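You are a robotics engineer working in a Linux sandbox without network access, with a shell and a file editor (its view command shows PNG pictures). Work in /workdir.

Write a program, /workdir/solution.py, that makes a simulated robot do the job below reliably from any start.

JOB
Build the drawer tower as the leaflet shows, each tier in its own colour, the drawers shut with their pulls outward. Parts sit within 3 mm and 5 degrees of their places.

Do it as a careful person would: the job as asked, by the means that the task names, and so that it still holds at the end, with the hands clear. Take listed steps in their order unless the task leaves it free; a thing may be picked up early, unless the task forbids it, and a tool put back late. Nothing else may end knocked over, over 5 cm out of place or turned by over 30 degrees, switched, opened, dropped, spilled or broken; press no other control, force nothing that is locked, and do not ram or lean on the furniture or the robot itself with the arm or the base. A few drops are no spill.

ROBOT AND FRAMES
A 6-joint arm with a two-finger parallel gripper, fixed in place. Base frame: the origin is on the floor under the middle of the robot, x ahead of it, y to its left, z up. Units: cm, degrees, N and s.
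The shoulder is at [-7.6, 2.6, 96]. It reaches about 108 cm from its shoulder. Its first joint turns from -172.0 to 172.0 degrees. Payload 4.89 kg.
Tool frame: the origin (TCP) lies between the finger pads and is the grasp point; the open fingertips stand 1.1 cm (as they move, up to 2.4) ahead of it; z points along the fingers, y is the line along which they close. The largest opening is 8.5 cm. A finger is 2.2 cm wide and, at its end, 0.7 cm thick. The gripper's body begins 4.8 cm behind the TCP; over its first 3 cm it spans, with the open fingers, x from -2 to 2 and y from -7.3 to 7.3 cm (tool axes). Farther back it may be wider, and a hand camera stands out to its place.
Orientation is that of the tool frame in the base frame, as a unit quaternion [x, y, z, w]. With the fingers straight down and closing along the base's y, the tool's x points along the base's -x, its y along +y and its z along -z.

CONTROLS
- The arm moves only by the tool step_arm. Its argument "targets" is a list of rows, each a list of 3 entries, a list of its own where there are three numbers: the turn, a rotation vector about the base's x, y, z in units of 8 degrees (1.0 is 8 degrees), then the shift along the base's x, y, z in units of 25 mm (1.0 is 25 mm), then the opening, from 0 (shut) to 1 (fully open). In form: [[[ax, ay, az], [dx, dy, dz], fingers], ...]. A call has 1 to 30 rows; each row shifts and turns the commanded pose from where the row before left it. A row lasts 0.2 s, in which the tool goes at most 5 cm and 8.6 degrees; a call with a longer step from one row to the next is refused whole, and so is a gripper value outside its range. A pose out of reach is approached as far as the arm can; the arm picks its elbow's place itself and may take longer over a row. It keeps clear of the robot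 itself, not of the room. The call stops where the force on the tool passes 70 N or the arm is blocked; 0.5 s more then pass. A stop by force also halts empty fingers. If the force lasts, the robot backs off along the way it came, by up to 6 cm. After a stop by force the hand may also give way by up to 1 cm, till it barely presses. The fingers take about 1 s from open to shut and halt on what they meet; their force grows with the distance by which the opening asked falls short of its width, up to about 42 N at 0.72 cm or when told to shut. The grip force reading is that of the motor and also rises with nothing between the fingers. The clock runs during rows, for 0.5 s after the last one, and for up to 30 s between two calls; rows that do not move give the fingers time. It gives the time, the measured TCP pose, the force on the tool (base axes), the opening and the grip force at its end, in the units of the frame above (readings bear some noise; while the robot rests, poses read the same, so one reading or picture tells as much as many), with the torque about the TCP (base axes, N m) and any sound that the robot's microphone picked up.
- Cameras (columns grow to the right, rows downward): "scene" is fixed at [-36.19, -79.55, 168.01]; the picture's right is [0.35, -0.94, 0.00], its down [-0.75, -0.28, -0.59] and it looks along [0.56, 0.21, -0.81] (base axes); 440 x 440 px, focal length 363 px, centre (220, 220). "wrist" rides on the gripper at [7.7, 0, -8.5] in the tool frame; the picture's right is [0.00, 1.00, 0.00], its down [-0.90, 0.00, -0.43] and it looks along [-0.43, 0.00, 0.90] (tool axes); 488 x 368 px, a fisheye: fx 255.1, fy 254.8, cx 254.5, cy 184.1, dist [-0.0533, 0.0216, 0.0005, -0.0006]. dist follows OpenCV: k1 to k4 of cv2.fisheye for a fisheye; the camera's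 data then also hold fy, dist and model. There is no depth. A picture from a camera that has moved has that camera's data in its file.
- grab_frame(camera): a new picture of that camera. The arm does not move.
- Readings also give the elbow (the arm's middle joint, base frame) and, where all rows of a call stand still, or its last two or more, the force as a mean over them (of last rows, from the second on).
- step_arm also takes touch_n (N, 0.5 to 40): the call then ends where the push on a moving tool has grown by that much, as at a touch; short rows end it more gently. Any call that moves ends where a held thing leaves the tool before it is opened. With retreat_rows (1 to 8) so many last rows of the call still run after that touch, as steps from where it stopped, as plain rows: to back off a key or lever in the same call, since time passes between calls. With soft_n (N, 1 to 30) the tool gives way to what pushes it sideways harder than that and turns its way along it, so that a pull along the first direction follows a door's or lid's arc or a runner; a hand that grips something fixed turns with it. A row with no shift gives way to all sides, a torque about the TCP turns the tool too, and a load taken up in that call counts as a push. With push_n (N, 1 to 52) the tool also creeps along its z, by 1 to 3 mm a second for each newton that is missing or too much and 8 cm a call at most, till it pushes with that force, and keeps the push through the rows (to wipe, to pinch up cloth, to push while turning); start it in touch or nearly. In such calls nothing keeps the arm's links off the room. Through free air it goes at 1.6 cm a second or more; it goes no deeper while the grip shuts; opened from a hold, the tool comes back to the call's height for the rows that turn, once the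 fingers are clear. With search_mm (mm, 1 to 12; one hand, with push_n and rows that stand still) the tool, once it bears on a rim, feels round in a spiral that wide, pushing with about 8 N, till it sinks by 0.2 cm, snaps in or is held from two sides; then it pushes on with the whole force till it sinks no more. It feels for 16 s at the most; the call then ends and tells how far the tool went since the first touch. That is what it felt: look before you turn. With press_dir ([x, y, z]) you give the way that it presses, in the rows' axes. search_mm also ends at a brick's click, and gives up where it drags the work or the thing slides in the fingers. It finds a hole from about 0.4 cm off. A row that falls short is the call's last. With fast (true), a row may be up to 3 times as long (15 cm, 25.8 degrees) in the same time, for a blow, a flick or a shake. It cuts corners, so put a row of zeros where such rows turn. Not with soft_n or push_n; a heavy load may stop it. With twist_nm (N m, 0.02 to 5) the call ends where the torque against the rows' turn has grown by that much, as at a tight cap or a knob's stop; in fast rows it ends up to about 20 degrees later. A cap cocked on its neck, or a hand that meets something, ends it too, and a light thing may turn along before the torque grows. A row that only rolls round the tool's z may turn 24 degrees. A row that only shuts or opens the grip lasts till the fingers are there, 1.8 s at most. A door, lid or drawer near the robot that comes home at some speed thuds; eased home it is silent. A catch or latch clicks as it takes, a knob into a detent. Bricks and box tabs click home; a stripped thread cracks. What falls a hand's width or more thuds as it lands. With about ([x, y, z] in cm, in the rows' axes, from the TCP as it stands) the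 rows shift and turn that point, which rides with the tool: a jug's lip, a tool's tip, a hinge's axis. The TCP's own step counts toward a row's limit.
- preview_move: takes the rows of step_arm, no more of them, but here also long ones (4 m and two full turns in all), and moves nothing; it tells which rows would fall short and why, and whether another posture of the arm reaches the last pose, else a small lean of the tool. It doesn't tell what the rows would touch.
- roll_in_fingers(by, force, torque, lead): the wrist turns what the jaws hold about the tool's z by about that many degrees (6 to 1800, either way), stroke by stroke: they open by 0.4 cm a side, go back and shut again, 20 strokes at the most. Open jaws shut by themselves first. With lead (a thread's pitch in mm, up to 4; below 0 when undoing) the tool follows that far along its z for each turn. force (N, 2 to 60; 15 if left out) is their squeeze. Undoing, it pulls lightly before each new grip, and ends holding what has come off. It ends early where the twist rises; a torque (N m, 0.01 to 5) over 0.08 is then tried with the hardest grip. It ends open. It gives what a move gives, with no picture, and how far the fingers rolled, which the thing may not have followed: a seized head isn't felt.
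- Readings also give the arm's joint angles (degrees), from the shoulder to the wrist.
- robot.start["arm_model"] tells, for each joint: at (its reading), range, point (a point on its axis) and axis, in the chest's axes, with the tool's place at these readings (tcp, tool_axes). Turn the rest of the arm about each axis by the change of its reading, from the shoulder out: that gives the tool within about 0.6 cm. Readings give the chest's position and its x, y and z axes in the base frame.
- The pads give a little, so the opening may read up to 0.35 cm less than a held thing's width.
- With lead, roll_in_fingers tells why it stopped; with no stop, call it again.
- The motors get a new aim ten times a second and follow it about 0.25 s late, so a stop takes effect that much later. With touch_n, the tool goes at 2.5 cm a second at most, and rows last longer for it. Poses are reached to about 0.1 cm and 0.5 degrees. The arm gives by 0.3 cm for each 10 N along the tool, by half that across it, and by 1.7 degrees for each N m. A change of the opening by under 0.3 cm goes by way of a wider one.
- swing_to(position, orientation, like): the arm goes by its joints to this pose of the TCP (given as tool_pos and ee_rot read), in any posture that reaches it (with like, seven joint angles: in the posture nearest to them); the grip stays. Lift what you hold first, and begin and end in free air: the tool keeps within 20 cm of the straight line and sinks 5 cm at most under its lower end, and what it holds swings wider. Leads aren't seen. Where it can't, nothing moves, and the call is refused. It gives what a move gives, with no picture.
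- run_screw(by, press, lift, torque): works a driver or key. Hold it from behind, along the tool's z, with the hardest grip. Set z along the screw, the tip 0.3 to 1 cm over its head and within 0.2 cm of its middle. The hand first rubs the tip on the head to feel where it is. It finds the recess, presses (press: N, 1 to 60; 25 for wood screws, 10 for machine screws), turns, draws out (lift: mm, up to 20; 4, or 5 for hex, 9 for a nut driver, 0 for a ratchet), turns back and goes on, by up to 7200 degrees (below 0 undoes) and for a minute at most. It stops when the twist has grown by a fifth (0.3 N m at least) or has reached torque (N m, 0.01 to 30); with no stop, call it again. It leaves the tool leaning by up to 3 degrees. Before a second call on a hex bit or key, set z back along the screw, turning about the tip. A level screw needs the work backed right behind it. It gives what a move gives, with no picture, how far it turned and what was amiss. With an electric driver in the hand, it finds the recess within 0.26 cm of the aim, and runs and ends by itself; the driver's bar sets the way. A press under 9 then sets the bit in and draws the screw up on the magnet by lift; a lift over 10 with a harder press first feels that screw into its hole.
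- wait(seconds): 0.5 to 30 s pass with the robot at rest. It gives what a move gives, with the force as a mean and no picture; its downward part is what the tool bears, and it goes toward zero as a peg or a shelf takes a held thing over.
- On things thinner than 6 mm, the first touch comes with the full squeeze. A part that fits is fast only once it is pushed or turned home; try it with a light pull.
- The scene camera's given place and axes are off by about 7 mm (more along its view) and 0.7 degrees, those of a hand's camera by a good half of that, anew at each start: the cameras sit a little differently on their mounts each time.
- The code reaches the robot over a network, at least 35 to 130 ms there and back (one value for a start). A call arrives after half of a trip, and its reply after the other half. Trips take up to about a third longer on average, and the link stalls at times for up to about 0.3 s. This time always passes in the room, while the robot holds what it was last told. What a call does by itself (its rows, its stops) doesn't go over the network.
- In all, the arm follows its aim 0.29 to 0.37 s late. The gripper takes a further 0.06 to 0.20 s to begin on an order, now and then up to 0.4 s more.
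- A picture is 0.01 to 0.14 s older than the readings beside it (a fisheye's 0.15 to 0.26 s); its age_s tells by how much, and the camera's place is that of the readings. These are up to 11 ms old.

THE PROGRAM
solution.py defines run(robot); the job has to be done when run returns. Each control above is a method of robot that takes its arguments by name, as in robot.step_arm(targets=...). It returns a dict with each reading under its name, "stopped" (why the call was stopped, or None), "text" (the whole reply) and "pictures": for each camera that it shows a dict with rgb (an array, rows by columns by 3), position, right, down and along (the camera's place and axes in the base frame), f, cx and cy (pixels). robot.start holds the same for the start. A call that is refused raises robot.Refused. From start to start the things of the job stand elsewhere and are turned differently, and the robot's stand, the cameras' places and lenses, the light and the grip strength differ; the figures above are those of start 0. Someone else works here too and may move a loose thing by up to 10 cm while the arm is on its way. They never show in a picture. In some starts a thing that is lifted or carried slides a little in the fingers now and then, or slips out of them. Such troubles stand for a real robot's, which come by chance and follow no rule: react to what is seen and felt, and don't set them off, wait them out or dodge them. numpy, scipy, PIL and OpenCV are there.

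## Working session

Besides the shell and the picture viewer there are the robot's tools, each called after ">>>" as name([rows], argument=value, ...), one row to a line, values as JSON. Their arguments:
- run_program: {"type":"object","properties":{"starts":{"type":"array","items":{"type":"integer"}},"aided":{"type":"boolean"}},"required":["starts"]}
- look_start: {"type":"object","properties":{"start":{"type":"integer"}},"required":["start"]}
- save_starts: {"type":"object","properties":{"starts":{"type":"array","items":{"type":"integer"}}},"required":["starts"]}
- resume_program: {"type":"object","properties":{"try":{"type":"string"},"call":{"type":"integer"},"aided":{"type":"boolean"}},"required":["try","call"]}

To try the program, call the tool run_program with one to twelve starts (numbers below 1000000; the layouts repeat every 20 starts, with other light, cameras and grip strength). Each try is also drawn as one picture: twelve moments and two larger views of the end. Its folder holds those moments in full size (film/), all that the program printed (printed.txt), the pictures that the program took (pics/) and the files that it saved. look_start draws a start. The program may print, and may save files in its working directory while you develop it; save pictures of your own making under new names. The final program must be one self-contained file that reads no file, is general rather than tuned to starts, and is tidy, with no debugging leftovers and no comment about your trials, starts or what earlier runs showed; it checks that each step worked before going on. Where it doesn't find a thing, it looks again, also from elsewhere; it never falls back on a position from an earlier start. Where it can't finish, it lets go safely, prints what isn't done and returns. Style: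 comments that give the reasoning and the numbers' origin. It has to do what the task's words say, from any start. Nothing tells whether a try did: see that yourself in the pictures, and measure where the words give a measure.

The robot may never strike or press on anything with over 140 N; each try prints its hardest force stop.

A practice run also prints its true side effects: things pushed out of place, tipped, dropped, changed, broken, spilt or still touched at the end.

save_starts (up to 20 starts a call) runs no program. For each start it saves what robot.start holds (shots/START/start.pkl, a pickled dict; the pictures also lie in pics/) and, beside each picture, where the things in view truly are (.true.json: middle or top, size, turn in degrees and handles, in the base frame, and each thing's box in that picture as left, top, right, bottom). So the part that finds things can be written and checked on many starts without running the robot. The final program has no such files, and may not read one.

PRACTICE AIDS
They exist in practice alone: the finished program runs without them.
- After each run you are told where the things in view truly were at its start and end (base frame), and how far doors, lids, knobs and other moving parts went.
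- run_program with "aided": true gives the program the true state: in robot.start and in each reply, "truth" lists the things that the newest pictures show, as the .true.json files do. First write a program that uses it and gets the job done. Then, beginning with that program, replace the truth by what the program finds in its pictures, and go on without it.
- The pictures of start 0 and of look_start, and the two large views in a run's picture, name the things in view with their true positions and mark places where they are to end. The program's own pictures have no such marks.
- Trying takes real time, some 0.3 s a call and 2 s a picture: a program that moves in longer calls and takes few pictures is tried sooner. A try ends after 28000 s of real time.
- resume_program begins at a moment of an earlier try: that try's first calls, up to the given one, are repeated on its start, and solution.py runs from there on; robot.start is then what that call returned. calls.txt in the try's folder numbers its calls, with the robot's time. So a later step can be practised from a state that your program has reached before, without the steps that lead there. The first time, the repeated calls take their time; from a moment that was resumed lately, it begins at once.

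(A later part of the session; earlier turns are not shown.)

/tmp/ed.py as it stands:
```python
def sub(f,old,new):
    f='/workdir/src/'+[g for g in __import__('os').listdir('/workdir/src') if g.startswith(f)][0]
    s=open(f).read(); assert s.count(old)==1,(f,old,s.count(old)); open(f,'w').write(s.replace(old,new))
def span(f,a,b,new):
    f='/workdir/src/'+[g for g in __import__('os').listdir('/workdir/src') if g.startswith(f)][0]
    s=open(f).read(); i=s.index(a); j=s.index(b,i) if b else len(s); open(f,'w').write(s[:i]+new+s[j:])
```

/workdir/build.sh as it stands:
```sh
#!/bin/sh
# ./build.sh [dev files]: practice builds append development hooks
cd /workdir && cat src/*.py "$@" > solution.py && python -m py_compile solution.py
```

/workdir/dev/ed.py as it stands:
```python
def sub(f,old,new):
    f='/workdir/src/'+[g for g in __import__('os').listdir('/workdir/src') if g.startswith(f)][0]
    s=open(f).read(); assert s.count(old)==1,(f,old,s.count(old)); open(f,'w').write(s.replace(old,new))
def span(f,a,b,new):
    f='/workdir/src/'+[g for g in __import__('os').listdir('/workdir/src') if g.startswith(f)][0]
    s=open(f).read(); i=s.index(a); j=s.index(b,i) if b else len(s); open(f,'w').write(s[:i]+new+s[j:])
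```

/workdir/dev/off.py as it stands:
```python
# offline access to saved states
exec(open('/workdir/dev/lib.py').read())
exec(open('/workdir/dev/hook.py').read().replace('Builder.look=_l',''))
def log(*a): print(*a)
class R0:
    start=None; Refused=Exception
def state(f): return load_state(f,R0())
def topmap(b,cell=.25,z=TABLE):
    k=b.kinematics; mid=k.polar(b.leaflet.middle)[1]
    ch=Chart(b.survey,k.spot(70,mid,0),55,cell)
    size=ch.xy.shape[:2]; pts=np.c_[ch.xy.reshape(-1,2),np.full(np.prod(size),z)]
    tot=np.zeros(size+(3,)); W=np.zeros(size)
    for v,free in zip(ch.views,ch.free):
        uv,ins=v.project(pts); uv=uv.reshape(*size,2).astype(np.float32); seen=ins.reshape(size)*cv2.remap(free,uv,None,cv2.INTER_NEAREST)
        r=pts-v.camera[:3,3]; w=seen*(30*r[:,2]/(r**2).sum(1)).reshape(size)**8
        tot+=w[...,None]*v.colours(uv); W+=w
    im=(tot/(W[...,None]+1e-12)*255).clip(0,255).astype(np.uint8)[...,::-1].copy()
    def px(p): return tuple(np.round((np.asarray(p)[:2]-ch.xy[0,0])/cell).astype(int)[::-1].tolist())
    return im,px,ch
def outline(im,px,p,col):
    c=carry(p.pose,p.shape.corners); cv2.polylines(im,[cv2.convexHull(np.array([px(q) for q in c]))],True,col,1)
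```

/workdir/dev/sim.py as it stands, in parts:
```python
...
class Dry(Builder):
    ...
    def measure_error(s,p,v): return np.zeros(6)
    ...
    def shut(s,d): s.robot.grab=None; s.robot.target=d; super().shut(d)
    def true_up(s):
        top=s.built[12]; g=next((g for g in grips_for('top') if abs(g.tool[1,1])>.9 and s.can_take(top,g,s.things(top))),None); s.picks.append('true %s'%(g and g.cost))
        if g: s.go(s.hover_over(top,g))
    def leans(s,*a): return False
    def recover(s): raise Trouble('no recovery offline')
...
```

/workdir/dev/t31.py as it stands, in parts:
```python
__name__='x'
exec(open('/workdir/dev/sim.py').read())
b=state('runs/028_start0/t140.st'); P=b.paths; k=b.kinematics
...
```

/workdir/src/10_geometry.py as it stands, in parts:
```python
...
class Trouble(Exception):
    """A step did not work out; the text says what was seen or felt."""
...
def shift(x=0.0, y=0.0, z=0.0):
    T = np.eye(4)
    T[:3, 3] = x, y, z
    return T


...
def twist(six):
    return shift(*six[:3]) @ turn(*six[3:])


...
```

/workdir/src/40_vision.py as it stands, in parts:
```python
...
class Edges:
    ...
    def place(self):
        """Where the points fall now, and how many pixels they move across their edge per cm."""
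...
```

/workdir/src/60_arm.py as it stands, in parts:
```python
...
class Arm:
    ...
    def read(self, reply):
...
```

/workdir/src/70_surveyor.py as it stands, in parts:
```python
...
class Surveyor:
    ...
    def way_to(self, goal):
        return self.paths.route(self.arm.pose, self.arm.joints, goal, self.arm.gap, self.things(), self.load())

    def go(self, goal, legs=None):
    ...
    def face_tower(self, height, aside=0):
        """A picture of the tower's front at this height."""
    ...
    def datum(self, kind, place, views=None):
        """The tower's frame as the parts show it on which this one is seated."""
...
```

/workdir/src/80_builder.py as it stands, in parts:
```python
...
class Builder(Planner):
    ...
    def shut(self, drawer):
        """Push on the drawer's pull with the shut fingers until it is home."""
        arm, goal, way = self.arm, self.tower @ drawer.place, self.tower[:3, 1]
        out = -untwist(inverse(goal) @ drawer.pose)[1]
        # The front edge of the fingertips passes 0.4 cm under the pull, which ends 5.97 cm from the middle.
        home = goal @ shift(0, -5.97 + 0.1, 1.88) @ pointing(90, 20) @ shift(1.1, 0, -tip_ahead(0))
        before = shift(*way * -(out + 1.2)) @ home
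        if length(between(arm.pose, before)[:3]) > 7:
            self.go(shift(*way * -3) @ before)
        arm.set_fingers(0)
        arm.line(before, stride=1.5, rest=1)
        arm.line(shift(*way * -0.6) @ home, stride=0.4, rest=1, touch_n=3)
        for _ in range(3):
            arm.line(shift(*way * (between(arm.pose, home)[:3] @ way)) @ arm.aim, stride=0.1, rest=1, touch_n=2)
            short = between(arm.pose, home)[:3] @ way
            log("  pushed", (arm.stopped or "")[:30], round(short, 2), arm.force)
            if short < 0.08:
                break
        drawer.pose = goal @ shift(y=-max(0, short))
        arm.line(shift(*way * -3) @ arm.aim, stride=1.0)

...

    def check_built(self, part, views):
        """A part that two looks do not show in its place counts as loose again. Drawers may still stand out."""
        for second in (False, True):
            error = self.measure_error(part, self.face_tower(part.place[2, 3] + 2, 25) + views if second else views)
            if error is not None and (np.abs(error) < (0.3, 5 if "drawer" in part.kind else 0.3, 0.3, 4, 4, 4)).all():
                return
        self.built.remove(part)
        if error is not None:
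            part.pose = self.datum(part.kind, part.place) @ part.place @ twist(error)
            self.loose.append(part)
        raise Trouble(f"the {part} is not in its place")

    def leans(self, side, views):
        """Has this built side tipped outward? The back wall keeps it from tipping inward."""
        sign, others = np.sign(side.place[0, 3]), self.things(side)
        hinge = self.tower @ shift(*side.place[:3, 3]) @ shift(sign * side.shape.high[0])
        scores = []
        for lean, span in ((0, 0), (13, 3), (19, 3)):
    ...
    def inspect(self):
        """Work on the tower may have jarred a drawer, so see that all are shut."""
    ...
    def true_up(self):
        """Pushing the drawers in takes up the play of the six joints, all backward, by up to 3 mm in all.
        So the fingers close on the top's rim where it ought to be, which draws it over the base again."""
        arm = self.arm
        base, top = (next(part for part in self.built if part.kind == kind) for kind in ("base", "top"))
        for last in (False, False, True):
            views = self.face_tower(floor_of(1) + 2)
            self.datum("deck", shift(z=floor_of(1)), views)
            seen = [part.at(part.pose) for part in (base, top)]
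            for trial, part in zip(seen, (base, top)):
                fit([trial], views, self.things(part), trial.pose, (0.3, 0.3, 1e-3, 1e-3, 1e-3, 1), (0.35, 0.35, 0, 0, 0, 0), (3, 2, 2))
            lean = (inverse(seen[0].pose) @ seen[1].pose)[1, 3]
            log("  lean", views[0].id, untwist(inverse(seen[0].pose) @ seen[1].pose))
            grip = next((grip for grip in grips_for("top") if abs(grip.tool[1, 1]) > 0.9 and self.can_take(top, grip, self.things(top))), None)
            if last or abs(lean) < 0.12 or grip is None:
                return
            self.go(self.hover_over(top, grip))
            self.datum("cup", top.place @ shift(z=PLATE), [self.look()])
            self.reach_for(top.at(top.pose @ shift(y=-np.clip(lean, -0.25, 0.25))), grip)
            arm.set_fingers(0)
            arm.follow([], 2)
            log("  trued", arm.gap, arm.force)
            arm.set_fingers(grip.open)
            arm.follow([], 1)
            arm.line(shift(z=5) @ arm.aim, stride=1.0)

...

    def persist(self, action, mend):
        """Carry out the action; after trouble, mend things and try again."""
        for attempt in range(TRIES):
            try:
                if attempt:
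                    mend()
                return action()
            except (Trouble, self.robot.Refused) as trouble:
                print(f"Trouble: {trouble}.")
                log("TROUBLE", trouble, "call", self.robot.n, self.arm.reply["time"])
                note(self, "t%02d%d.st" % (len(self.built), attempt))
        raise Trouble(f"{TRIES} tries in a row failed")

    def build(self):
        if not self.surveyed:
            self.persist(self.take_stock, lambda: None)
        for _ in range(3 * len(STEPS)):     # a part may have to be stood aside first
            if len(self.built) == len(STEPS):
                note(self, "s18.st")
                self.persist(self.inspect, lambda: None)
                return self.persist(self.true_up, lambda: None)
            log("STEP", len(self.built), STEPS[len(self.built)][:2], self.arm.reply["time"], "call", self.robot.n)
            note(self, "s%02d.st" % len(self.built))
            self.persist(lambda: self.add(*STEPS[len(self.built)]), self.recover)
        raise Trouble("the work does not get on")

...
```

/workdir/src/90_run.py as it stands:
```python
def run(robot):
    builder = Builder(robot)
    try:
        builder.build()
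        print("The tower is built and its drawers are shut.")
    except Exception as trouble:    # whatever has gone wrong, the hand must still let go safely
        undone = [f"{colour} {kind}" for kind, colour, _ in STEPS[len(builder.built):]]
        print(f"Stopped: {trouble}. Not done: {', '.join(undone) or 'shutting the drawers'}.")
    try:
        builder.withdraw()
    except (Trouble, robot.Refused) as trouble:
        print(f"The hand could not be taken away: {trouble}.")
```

```bash
cd /workdir && cat src/50_finding.py; sed -n 1,127p src/10_geometry.py | grep -E "^def |^    \"\"\"" | head -60
```

```text
# ---------------------------------------------------------------------------
# Finding: pictures are laid flat onto level planes, where templates are slid over them.
# ---------------------------------------------------------------------------

class Chart:
    """Maps of colours and of edges, for any height, averaged over the views."""

    DIRECTIONS = 12

    def __init__(self, views, spots, margin, cell, hiders=()):
        """It covers the spots and `margin` around them. What the `hiders` hide is left out."""
        self.views, self.cell, self.hiders, self.layers = views, cell, hiders, {}
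        spots = np.atleast_2d(spots)[:, :2]
        axes = [np.arange(a - margin, b + margin, cell) for a, b in zip(spots.min(0), spots.max(0))]
        self.xy = np.stack(np.meshgrid(*axes, indexing="ij"), -1)
        self.free = [view.uncovered() for view in views]

    def layer(self, z):
        """Keys are the colours' names, the numbers of the edges' directions, and "seen"."""
        if z not in self.layers:
            size, sums = self.xy.shape[:2], collections.defaultdict(float)
            points = np.c_[self.xy.reshape(-1, 2), np.full(np.prod(size), z)]
            for view, free in zip(self.views, self.free):
                uv, inside = view.project(points)
                for part in self.hiders:
                    back, outline = inverse(part.pose), part.shape.outline + [[-0.4], [0.4]]
                    inside &= ~ray_blocked(carry(back, view.camera[:3, 3]), carry(back, points), outline)
                uv = uv.reshape(*size, 2).astype(np.float32)
                seen = inside.reshape(size) * cv2.remap(free, uv, None, cv2.INTER_NEAREST)
                # A view counts less the farther off and the more aslant it is.
                rays = points - view.camera[:3, 3]
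                weight = (seen * (30 * rays[:, 2] / (rays ** 2).sum(1)).reshape(size) ** 4).astype(np.float32)
                if weight.any():
                    sums["seen"] += weight
                    for key, value in self.features(view.colours(uv)):
                        sums[key] += weight * value
            total = sums.pop("seen", np.zeros(size, np.float32))
            self.layers[z] = collections.defaultdict(lambda: 0 * total, seen=total)
            self.layers[z].update({key: value / (total + 1e-6) for key, value in sums.items()})
        return self.layers[z]

    def features(self, flat):
        for colour, mask in colour_masks(flat).items():
            yield colour, cv2.blur(mask.astype(np.float32), (3, 3))
        gx, gy = (cv2.Sobel(flat, -1, *order, scale=1 / 8) for order in ((0, 1), (1, 0)))
        cosine, sine = (cv2.GaussianBlur(part.sum(2), (0, 0), 0.8) for part in (gx * gx - gy * gy, 2 * gx * gy))
        for i in range(self.DIRECTIONS):
            angle = 2 * np.pi * i / self.DIRECTIONS
            across = np.maximum(0, -float(np.cos(angle)) * cosine - float(np.sin(angle)) * sine)
            strength = across / (across + 0.02 ** 2)
            # Only edges within some 20 degrees of this direction count.
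            yield i, strength * (across / (np.hypot(cosine, sine) + 1e-9)) ** 2

    def places(self, template, yaws, count):
        """The best places (score, pose) for a template of rows (x, y, z, colour or direction, weight)."""
        xy = np.array([row[:2] for row in template])
        margin = int(np.linalg.norm(xy, axis=1).max() / self.cell) + 2
        padded, size, peaks = {}, self.xy.shape[:2], []
        for yaw in yaws:
            score = np.zeros(size, np.float32)
            offsets = np.round(xy @ turn(z=yaw)[:2, :2].T / self.cell).astype(int) + margin
            for (i, j), (_, _, z, feature, weight) in zip(offsets, template):
                if not isinstance(feature, str):
                    feature = round((feature + yaw) * self.DIRECTIONS / 180) % self.DIRECTIONS
                key = round(z), feature, weight
                if key not in padded:
                    padded[key] = np.pad(np.float32(weight) * self.layer(round(z))[feature], margin)
                score += padded[key][i:i + size[0], j:j + size[1]]
            cells = np.argwhere((score == cv2.dilate(score, np.ones((7, 7)))) & (score > 0.6 * score.max()))
            peaks += [(score[i, j], *self.xy[i, j], yaw) for i, j in cells]
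        best = []
        for score, x, y, yaw in sorted(peaks, reverse=True):
            if all(np.hypot(x - b[1], y - b[2]) > 1.6 or abs(wrap(yaw - b[3])) > 25 for b in best):
                best.append((score, x, y, yaw))
                if len(best) == count:
                    break
        return [(score, shift(x, y) @ turn(z=yaw)) for score, x, y, yaw in best]


# The leaflet is an A3 sheet that leans back by 30 degrees. These are its coloured pictures and
# some blank spots, in cm to the right of and up from the middle of its lower edge.
LEAFLET_MARKS = {
    "blue": [(10, 4.5), (14.5, 3), (9, 7), (-4, 6), (-16, 4.7), (-8, 14), (8, 13.5), (16, 13.5), (0, 13.3)],
    "pink": [(14.2, 6.2), (-4, 2.3), (-2.8, 7.7), (-13, 8.5), (-16, 1.8), (-16, 11), (-8, 11), (0, 11), (8, 11),
             (16, 11), (-16, 21), (-8, 20.3), (0, 20.5), (8, 20), (16.5, 19.8)],
    "white": [(3, 5), (-9.5, 5), (18.5, 4), (12, 28.5), (-12, 2), (4, 12), (-4, 13), (12, 12), (-4, 19), (4, 19)]}


def find_leaflet(views, hub):
    """The leaflet, or None unless at least half of its marks are seen."""
    template = [(a, b * 0.5, TABLE + b * 0.866, colour, 1 / 34)
                for colour, marks in LEAFLET_MARKS.items() for a, b in marks]
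    for share, pose in Chart(views, hub, 130, 0.8).places(template, range(-180, 180, 3), 30):
        # The kit has the same colours. But the leaflet stands behind it and faces the robot, to be read.
        away = pose[:2, 3] - hub[:2]
        if share > 0.5 and length(away) > 70 and away @ pose[:2, 1] > 0.75 * length(away):
            return Part("leaflet from afar", "white", shift(z=TABLE) @ pose @ turn(x=-30))
    return None


def resting(kind, attitude):
    """The pose of a part in this attitude, with its middle over the origin, between table and tray."""
    shape = SHAPES[kind]
    middle, lowest = carry(attitude, shape.middle), carry(attitude, shape.corners)[:, 2].min()
    return shift(-middle[0], -middle[1], TABLE + TRAY / 2 - lowest) @ attitude


def template_of(part):
    """The level edges and the coloured spots that the part shows from above."""
    shape, rows = part.shape, []
    eye = carry(inverse(part.pose), part.middle + [0, 0, 200])
    points, along = carry(part.pose, shape.points), shape.along @ part.pose[:3, :3].T
    keep = (shape.outer & (np.abs(along[:, 2]) < 0.1) & (shape.outward @ part.pose[2, :3] > 0)
            & ~ray_blocked(eye, shape.probes, shape.boxes))
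    for point, way in zip(points[keep], along[keep]):
        if all(length(point - row[:3]) > 0.9 for row in rows):
            rows.append((*point, np.degrees(np.arctan2(way[1], way[0]))))
    spots = carry(part.pose, shape.spots[~ray_blocked(eye, shape.spots, shape.boxes)])
    colour = part.colour
    if colour == "white":       # in shade it is as grey as the trays, so only faces in full light count
        spots, colour = spots[box_distance(carry(inverse(part.pose), spots - [0, 0, 0.04]), shape.boxes) < 0], "bright"
    spots = spots[spots[:, 2] > TABLE + 0.45]
    spots = spots[::len(spots) // 24 + 1]
    # The few edges across a long part tell more than the many along it.
    counts = collections.Counter(round(row[3]) % 180 for row in rows)
    weights = np.array([counts[round(row[3]) % 180] ** -0.6 for row in rows])
    return ([(*row, 0.6 * weight / weights.sum()) for row, weight in zip(rows, weights)]
            + [(*spot, colour, 0.4 / len(spots)) for spot in spots])


def clash(a, b, slack):
    """Would the two parts reach into each other's outlines by more than `slack`, or be one and the same?"""
    return length(a.middle - b.middle) < 1.5 or any(
        (box_distance(carry(inverse(q.pose) @ p.pose, p.shape.balls[:, :3]), q.shape.outline) - p.shape.balls[:, 3]).min() < -slack
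        for p, q in ((a, b), (b, a)))


def shown(part, view, others=()):
    """The share of the part that the view should show."""
    return view.visible(carry(part.pose, part.shape.balls[::3, :3]), others).mean()


def nearest_views(part, views, count):
    """The views that show most of the part, and largest."""
    return sorted(views, key=lambda view: shown(part, view) / length(part.middle - view.camera[:3, 3]))[-count:]


def underside(part):
    """Height of the surface on which the part stands."""
    return carry(part.pose, part.shape.corners)[:, 2].min() - {"base": FEET, "side": 0.1}.get(part.kind, 0)


def in_rack(part):
    return part.kind in RACKED and tilt_of(part.pose) < 3 and abs(underside(part) - TABLE - TRAY) < 0.2


def levelled(part, level=None):
    """The part's pose with its underside at this level, or else on the table or a tray, whichever is nearer."""
    height = underside(part) - TABLE
    return shift(z=(TRAY * (height > TRAY / 2) if level is None else level) - height) @ part.pose


BORNE_OUT = 0.62    # parts in their true places score 0.75 to 0.98


def judge(part, views, others):
    """How well the pictures bear out the part in its place, from 0 to 1."""
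    return support([part], views, others) * min(1, colour_share(part, views, others) / 0.7)


def evidence(part, views, others):
    """To weigh poses against each other: an edge that is seen speaks for one about as much as a missing edge against it."""
    hit, total = tally([part], views, others)
    return hit - 0.45 * total


def face_about(part, views, others):
    """Only a pull, a low wall or an opening tells front from back, so weigh both ways, over all views so far."""
    if not part.upright:    # from farther off, an open side looks like a closed one
        views = [view for view in views if length(part.middle - view.camera[:3, 3]) < 26]
    elif part.kind in ALIKE:
        return
    centre = shift(z=part.shape.high[2] / 2)
    twin = part.at(part.pose @ centre @ turn(*180 * np.round(part.pose[2, :3])) @ inverse(centre))
    part.facing += evidence(part, views, others) - evidence(twin, views, others)
    if part.facing < 0:
        part.pose, part.facing = twin.pose, -part.facing


def likely_places(kind, colour, chart, attitude):
    """Poses at which the chart looks like such a part in this attitude, best first."""
    model = Part(kind, colour, resting(kind, attitude))
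    yaws = range(0, 360 // len(ALIKE.get(kind, [0])) if model.upright else 360, 5)
    return [pose @ model.pose for _, pose in chart.places(template_of(model), yaws, 40)]


def settled(guess, views, others, across=0.7):
    """The guess fitted to the views, on the table or on a tray, whichever they bear out better."""
    racked = guess.kind in RACKED and tilt_of(guess.pose) < 20      # the racks stand on a tray
    tries = [guess.at(levelled(guess, level)) for level in ((TRAY,) if racked else (0, TRAY))]
    for part in tries:
        fit([part], views, others, resting_frame(part), (1, 1, 0.02, 1e-3, 1e-3, 6), (across, 0.7, 0, 0, 0, 4), (3, 2, 2))
    return max(tries, key=lambda part: support([part], views, others))


def propped(part, views, others):
    """The part as it is or, if the views clearly bear that out better, with one side propped up."""
    frame, tries = resting_frame(part), [part]
    for axis, angle in itertools.product("xy", (-12, -6, 6, 12)):
        tries.append(settled(part.at(frame @ turn(**{axis: angle}) @ inverse(frame) @ part.pose), views, others))
        fit(tries[-1:], views, others, resting_frame(tries[-1]), (0.3, 0.3, 0.3, 3, 3, 2), (0, 0, 0.3, 3, 3, 0))
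    return max(tries, key=lambda trial: support([trial], views, others) + 0.08 * (trial is part))


def confirm(kind, colour, count, choices, views, others, fallen):
    """Fit the first few guesses that lie clear of the `others`; returns up to `count` true parts.

    Each of the choices is a list of poses in one attitude. A `fallen` part may lie on a rim or on its neighbour.
    """
    def possible(part):     # what little shows of a place that is mostly hidden would fit almost anything
        return not any(clash(part, other, slack + 0.3) for other in others) and any(shown(part, view, others) > 0.35 for view in views)

    slack, scored, found = 1.0 if fallen and kind not in RACKED else 0.3, [], []
    for poses in choices:
        for guess in itertools.islice(filter(possible, (Part(kind, colour, pose) for pose in poses)), 3 + 3 * count):
            near = nearest_views(guess, views, 4)
            across = 1.3 if kind in RACKED else 0.7     # the chart may take a thin part's lower edge for its upper one
            part = settled(guess, near, others, across)
            if judge(part, near, others) > 0.4:     # from nearer by, a second fit may get it right
                part = max(part, settled(part, near, others, across), key=lambda part: support([part], near, others))
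                if fallen and kind not in RACKED:
                    part = propped(part, near, others)
                face_about(part, nearest_views(part, views, 6), others)
                log("  guess", part, part.middle, round(tilt_of(part.pose)), round(judge(part, near, others), 2), round(evidence(part, near, others), 1)) if fallen else None
                if judge(part, near, others) > BORNE_OUT:
                    scored.append((evidence(part, near, others), part))
    for _, part in sorted(scored, key=lambda pair: -pair[0]):
        if len(found) < count and not any(clash(part, other, slack) for other in found + others):
            found.append(part)
    return found


def bare_spots(views, around, reach, things, vacated):
    """A measure for points: how far inside the bare table they lie, or inside a `vacated` part's place."""
    chart = Chart(views, around, reach, 0.5, things)
    layer, size = chart.layer(TABLE), chart.xy.shape[:2]

    def distance(part):
        cells = np.dstack([chart.xy, np.full(size, part.middle[2])]).reshape(-1, 3)
        return box_distance(carry(inverse(part.pose), cells), part.shape.outline).reshape(size)

    shaded = np.min([distance(part) for part in things], 0) < 4       # shadows have edges too
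    plain = np.max([layer[i] for i in range(chart.DIRECTIONS)], 0) < 0.5
    bare = np.where(shaded, layer["bright"] > 0.7, (layer["bright"] > 0.85) & plain)
    for part in vacated:
        on_table = underside(part) < TABLE + TRAY / 2       # on a tray, its rim may be hidden right behind the part
        bare |= distance(part) < (np.where(layer["seen"] > 0, 1.5, 3) if on_table else 0.5)
    bare = np.pad(cv2.morphologyEx(bare.astype(np.uint8), cv2.MORPH_CLOSE, np.ones((2, 2)))[1:-1, 1:-1], 1)
    inside = cv2.distanceTransform(bare, cv2.DIST_L2, 5) * chart.cell

    def depth(points):
        index = np.round((points[..., :2] - chart.xy[0, 0]) / chart.cell).astype(int).clip(0, np.array(size) - 1)
        return inside[index[..., 0], index[..., 1]]
    return depth


    """A step did not work out; the text says what was seen or felt."""
def shift(x=0.0, y=0.0, z=0.0):
def turn(x=0.0, y=0.0, z=0.0):
    """The pose that turns by this rotation vector."""
def inverse(T):
def carry(T, points):
def carry_balls(T, balls):
def twist(six):
def untwist(T):
def between(A, B):
    """Shift and turn, both in the base's axes, that lead from pose A to pose B."""
def nudged(A, step):
def blend(A, B, share):
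def yaw_of(T):
def tilt_of(T):
def wrap(angle):
def length(v):
def pointing(heading, lean=0.0):
    """Tool pointing down, its camera looking toward `heading`; the fingers lean that way too."""
def ray_blocked(eye, points, boxes):
    """For each point: does one of the boxes (n x 2 x 3: low, high corner) hide it from the eye?"""
def box_distance(points, boxes):
    """Distance of each point from the nearest box, negative inside it."""
def balls_in(boxes, largest):
    """Balls (x, y, z, radius) that line the boxes, for collision checks."""
def mirrored(boxes, axis):
    """The boxes (x0, x1, y0, y1, z0, z1) and their mirror images along an axis."""
```

```bash
cd /workdir && grep -B5 "is not in its place" runs/0[345]*/log.txt | grep -E "check|TROUBLE|seat" | cut -c1-170 | head -50; echo; grep -h "check.*divider" runs/04[2-7]*/log.txt runs/054*/log.txt | awk '{print}' | grep ASTRAY | cut -c1-110 | tail -30
```

```text
runs/054_start1123/log.txt-  check 41 yellow divider 0.84 [ 0.06  0.4   0.   -0.44  0.34 -0.06] ASTRAY 0.70
runs/054_start1123/log.txt-  check 42 yellow divider 0.89 [ 0.03  0.31  0.09 -0.1   0.26  0.13] ASTRAY 0.77
runs/054_start1123/log.txt:TROUBLE the yellow divider is not in its place call 207 381.3

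  check 35 yellow divider 0.95 [-0.01  0.01  0.01  0.45  0.06  0.22] ASTRAY 0.83
  check 36 yellow divider 0.93 [ 0.03 -0.03 -0.    0.45 -0.07  0.17] ASTRAY 0.84
  check 36 yellow divider 0.94 [-0.01 -0.    0.02  0.49  0.07 -0.12] ASTRAY 0.84
  check 40 yellow divider 0.91 [ 0.07 -0.06  0.02  0.36  0.06  0.17] ASTRAY 0.80
  check 44 yellow divider 0.92 [-0.01 -0.02  0.02  0.5   0.1  -0.19] ASTRAY 0.81
  check 36 yellow divider 0.94 [ 0.04 -0.02  0.02  0.47  0.05 -0.07] ASTRAY 0.84
  check 40 yellow divider 0.91 [-0.04  0.15  0.04  0.13 -0.06  0.47] ASTRAY 0.79
  check 41 yellow divider 0.91 [ 0.19  0.01  0.01  0.35  0.28 -0.32] ASTRAY 0.66
  check 41 yellow divider 0.85 [-0.   -0.    0.01  0.56  0.24 -0.11] ASTRAY 0.74
  check 36 yellow divider 0.9 [ 0.01  0.01  0.    0.52 -0.26 -0.46] ASTRAY 0.75
  check 41 yellow divider 0.9 [-0.01 -0.    0.01  0.62  0.27 -0.09] ASTRAY 0.79
  check 36 yellow divider 0.9 [-0.01  0.    0.01  0.45 -0.13  0.37] ASTRAY 0.78
  check 39 yellow divider 0.91 [-0.04  0.03  0.02  0.62 -0.44 -0.29] ASTRAY 0.79
  check 48 yellow divider 0.9 [0.07 0.01 0.01 0.35 0.22 0.01] ASTRAY 0.79
  check 36 yellow divider 0.91 [-0.01 -0.02 -0.01  0.34 -0.32 -0.11] ASTRAY 0.81
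  check 41 yellow divider 0.84 [ 0.09  0.16 -0.02  0.11  0.55 -0.3 ] ASTRAY 0.69
  check 40 yellow divider 0.89 [-0.02  0.01  0.02  0.67 -0.38  0.42] ASTRAY 0.79
  check 39 yellow divider 0.9 [-0.1   0.05  0.02  0.82 -0.75 -0.27] ASTRAY 0.60
  check 42 yellow divider 0.87 [ 0.05 -0.01  0.    0.56  0.4   0.01] ASTRAY 0.74
  check 41 yellow divider 0.84 [ 0.06  0.4   0.   -0.44  0.34 -0.06] ASTRAY 0.70
  check 42 yellow divider 0.89 [ 0.03  0.31  0.09 -0.1   0.26  0.13] ASTRAY 0.77
  check 39 yellow divider 0.93 [-0.04  0.    0.01  0.54 -0.41 -0.37] ASTRAY 0.82
  check 45 yellow divider 0.93 [-0.06  0.03  0.02  0.57 -0.27 -0.22] ASTRAY 0.82
  check 50 yellow divider 0.9 [-0.01  0.04  0.01  0.45  0.18 -0.06] ASTRAY 0.79
  check 39 yellow divider 0.92 [ 0.05  0.01  0.01  0.46 -0.14  0.09] ASTRAY 0.80
  check 44 yellow divider 0.9 [-0.    0.    0.01  0.48  0.16 -0.24] ASTRAY 0.79
```

```bash
cd /workdir && ls runs/054_start1124 | grep -v "^v0\|^v1\|\.st$" ; ls runs/054_start1124/film | head -40; cat dev/chk.py | head -50; grep -h "lean" runs/054*/log.txt
```

```text
calls.txt
film
film.png
log.txt
pics
printed.txt
solution.py
00_0s.png
01_33s.png
02_100s.png
03_142s.png
04_202s.png
05_286s.png
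06_394s.png
07_542s.png
08_747s.png
09_885s.png
10_1035s.png
11_1160s.png
import re,glob,sys,numpy as np,collections
np.set_printoptions(precision=2,suppress=True,linewidth=200)
D=collections.defaultdict(list); S=collections.defaultdict(list); Tk=collections.defaultdict(list)
for d in sorted(sum([glob.glob('/workdir/runs/'+a+'_start*') for a in sys.argv[1:]],[])):
    L=open(d+'/log.txt').read()
    for b in L.split('STEP ')[1:]:
        k=int(b.split()[0]); c=re.findall(r'check \d+ [a-z ]+ [\d.]+ \[(.*)\]',b); s=re.findall(r'seat \[(.*)\]',b); t=re.findall(r'track \d+ [a-z ]+ [\d.]+ \[(.*)\]',b)
        if c: D[k].append([float(x) for x in c[0].split()])
        if s: S[k].append([float(x) for x in s[-1].split()])
        if len(t)>1: Tk[k].append([float(x) for x in t[0].split()]+[float(x) for x in t[-1].split()])
for k in sorted(D): print(k,'check',np.mean(D[k],0)[[0,1,2,5]],'sd',np.std(D[k],0)[[0,1,5]],'seat',np.mean(S[k],0)[[0,1,2]] if S[k] else '','track',np.mean(Tk[k],0))
  lean 117 [-0.01 -0.07 16.2  -0.   -0.   -0.08]
  lean 120 [ 0.05  0.17 16.2  -0.    0.    0.18]
  lean 122 [ 0.07  0.06 16.2  -0.    0.    0.37]
  lean 125 [ 0.09  0.3  16.2  -0.    0.    0.  ]
  lean 127 [ 0.09 -0.   16.2  -0.    0.   -0.2 ]
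  lean 124 [ 0.03  0.25 16.2  -0.    0.    0.09]
  lean 126 [ 0.01 -0.07 16.2  -0.    0.   -0.14]
  lean 119 [ 0.09  0.23 16.2  -0.    0.   -0.42]
  lean 121 [ 0.04 -0.03 16.2  -0.    0.   -0.56]
  lean 128 [-0.06  0.11 16.2  -0.    0.   -0.15]
  lean 120 [ 0.11  0.19 16.2  -0.    0.   -0.18]
  lean 122 [ 0.08  0.04 16.2  -0.   -0.   -0.12]
  lean 117 [-0.02  0.25 16.2  -0.   -0.    0.36]
  lean 119 [-0.04 -0.03 16.2  -0.    0.   -0.18]
  lean 117 [-0.07  0.1  16.2  -0.    0.   -0.47]
  lean 127 [ 0.09  0.14 16.2  -0.   -0.    0.4 ]
  lean 129 [ 0.07 -0.   16.2  -0.   -0.    0.67]
```

```bash
cd /workdir && cp -r src old/src_054 && python - <<'E'
exec(open('dev/ed.py').read())
span('80','    def check_built(','    def leans(','''    def check_built(self, part, views):
        """A part that none of three looks shows in its place counts as loose again."""
        # Drawers may still stand out. A divider's ends show poorly, but the drawer's walls hold them.
        limits = (0.3, 5 if "drawer" in part.kind else 1 if part.kind == "divider" else 0.3, 0.3, 4, 4, 4)
        for aside in (None, 25, -25):
            if aside:
                views = self.face_tower(part.place[2, 3] + 2, aside) + views[-1:] * (aside > 0)
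            error = self.measure_error(part, views)
            if error is not None and (np.abs(error) < limits).all():
                return
        self.built.remove(part)
        if error is not None:
            part.pose = self.datum(part.kind, part.place) @ part.place @ twist(error)
            self.loose.append(part)
        raise Trouble(f"the {part} is not in its place")

''')
sub('80','''            self.go(shift(*way * -3) @ before)
''','''            farther = shift(*way * -3) @ before     # out of reach before a tower that stands near the robot
            self.go(farther if self.way_to(farther) else before)
''')
sub('80','''            if last or abs(lean) < 0.12 or grip is None:
                return
''','''            final = last or grip is None
            if abs(lean) < (0.25 if final else 0.12):
                return
            if final:
                raise Trouble("the tower's top does not stand right over its base")
''')
sub('80','''                self.persist(self.inspect, lambda: None)
                return self.persist(self.true_up, lambda: None)
''','''                try:
                    return self.persist(self.inspect)
                finally:
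                    self.persist(self.true_up)
''')
sub('80','def persist(self, action, mend):','def persist(self, action, mend=lambda: None):')
sub('80','self.persist(self.take_stock, lambda: None)','self.persist(self.take_stock)')
sub('90',"'shutting the drawers'","'the last check of drawers and top'")
s=open('dev/sim.py').read()
s=s.replace("    def true_up(s):\n","    def inspect(s):\n        for d in [p for p in s.built if 'drawer' in p.kind]:\n            s.face_tower(d.place[2,3]+2); d.pose=d.pose@shift(y=-.4); s.shut(d)\n        super().inspect()\n    def true_up(s):\n")
open('dev/sim.py','w').write(s)
E
./build.sh dev/hook.py; (OMP_NUM_THREADS=1 python dev/sim.py 0 1 2 3 4 5 6 7 8 9 > /tmp/simA.txt 2>&1 &) ; OMP_NUM_THREADS=1 timeout 570 python dev/sim.py 10 11 12 13 14 15 16 17 18 19 > /tmp/simB.txt 2>&1; cat /tmp/simA.txt /tmp/simB.txt | sed -E 's/\[\(0.0,\).*true/true/' | cut -c1-230
```

```text
0 ok (array([72., -4.]), 0) robot s 795 cpu 60 true 2.0'] []
1 ok (array([75.,  0.]), 0) robot s 759 cpu 56 true 2.0'] []
2 ok (array([80.,  5.]), 0) robot s 788 cpu 53 true 2.0'] []
3 ok (array([72.,  0.]), 30) robot s 750 cpu 54 true 2.0'] []
4 ok (array([ 50., -24.]), 0) robot s 793 cpu 37 true 2.0'] []
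5 ok (array([66., -8.]), 0) robot s 792 cpu 65 true 2.0'] []
6 ok (array([63., -5.]), 0) robot s 738 cpu 43 true 2.0'] []
7 ok (array([64.,  5.]), 0) robot s 726 cpu 42 true 2.0'] []
8 ok (array([68., -8.]), 0) robot s 748 cpu 50 true 2.0'] []
10 ok (array([60., -2.]), 0) robot s 716 cpu 44 true 2.0'] []
11 ok (array([63., -7.]), 0) robot s 747 cpu 48 true 2.0'] []
12 ok (array([63.,  6.]), 0) robot s 717 cpu 45 true 2.0'] []
13 ok (array([70.,  0.]), 0) robot s 758 cpu 52 true 2.0'] []
14 ok (array([63., -3.]), 0) robot s 720 cpu 44 true 2.0'] []
15 ok (array([76., -4.]), 0) robot s 761 cpu 54 true 2.0'] []
16 ok (array([68., -1.]), 0) robot s 784 cpu 55 true 2.0'] []
17 ok (array([68., -6.]), 0) robot s 790 cpu 52 true 2.0'] []
  UNREACHABLE row [ 27.15 -96.09  87.2 ] [ -77.63   84.41   12.72  120.52  123.42 -128.14] line pick
  UNREACHABLE row [ 27.15 -96.09  87.2 ] [ -77.63   84.41   12.72  120.52  123.42 -128.14] line pick
  UNREACHABLE row [ 27.15 -96.09  87.2 ] [ -77.63   84.41   12.72  120.52  123.42 -128.14] line pick
18 ok (array([63.,  0.]), 0) robot s 788 cpu 47 true 2.0'] []
19 ok (array([68., -1.]), 0) robot s 784 cpu 52 true 2.0'] []
```

```bash
cd /workdir; rm -rf runs/02*_start*/v*.pk runs/03*_start*/v*.pk; du -sh runs
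```

```text
21G	runs
```

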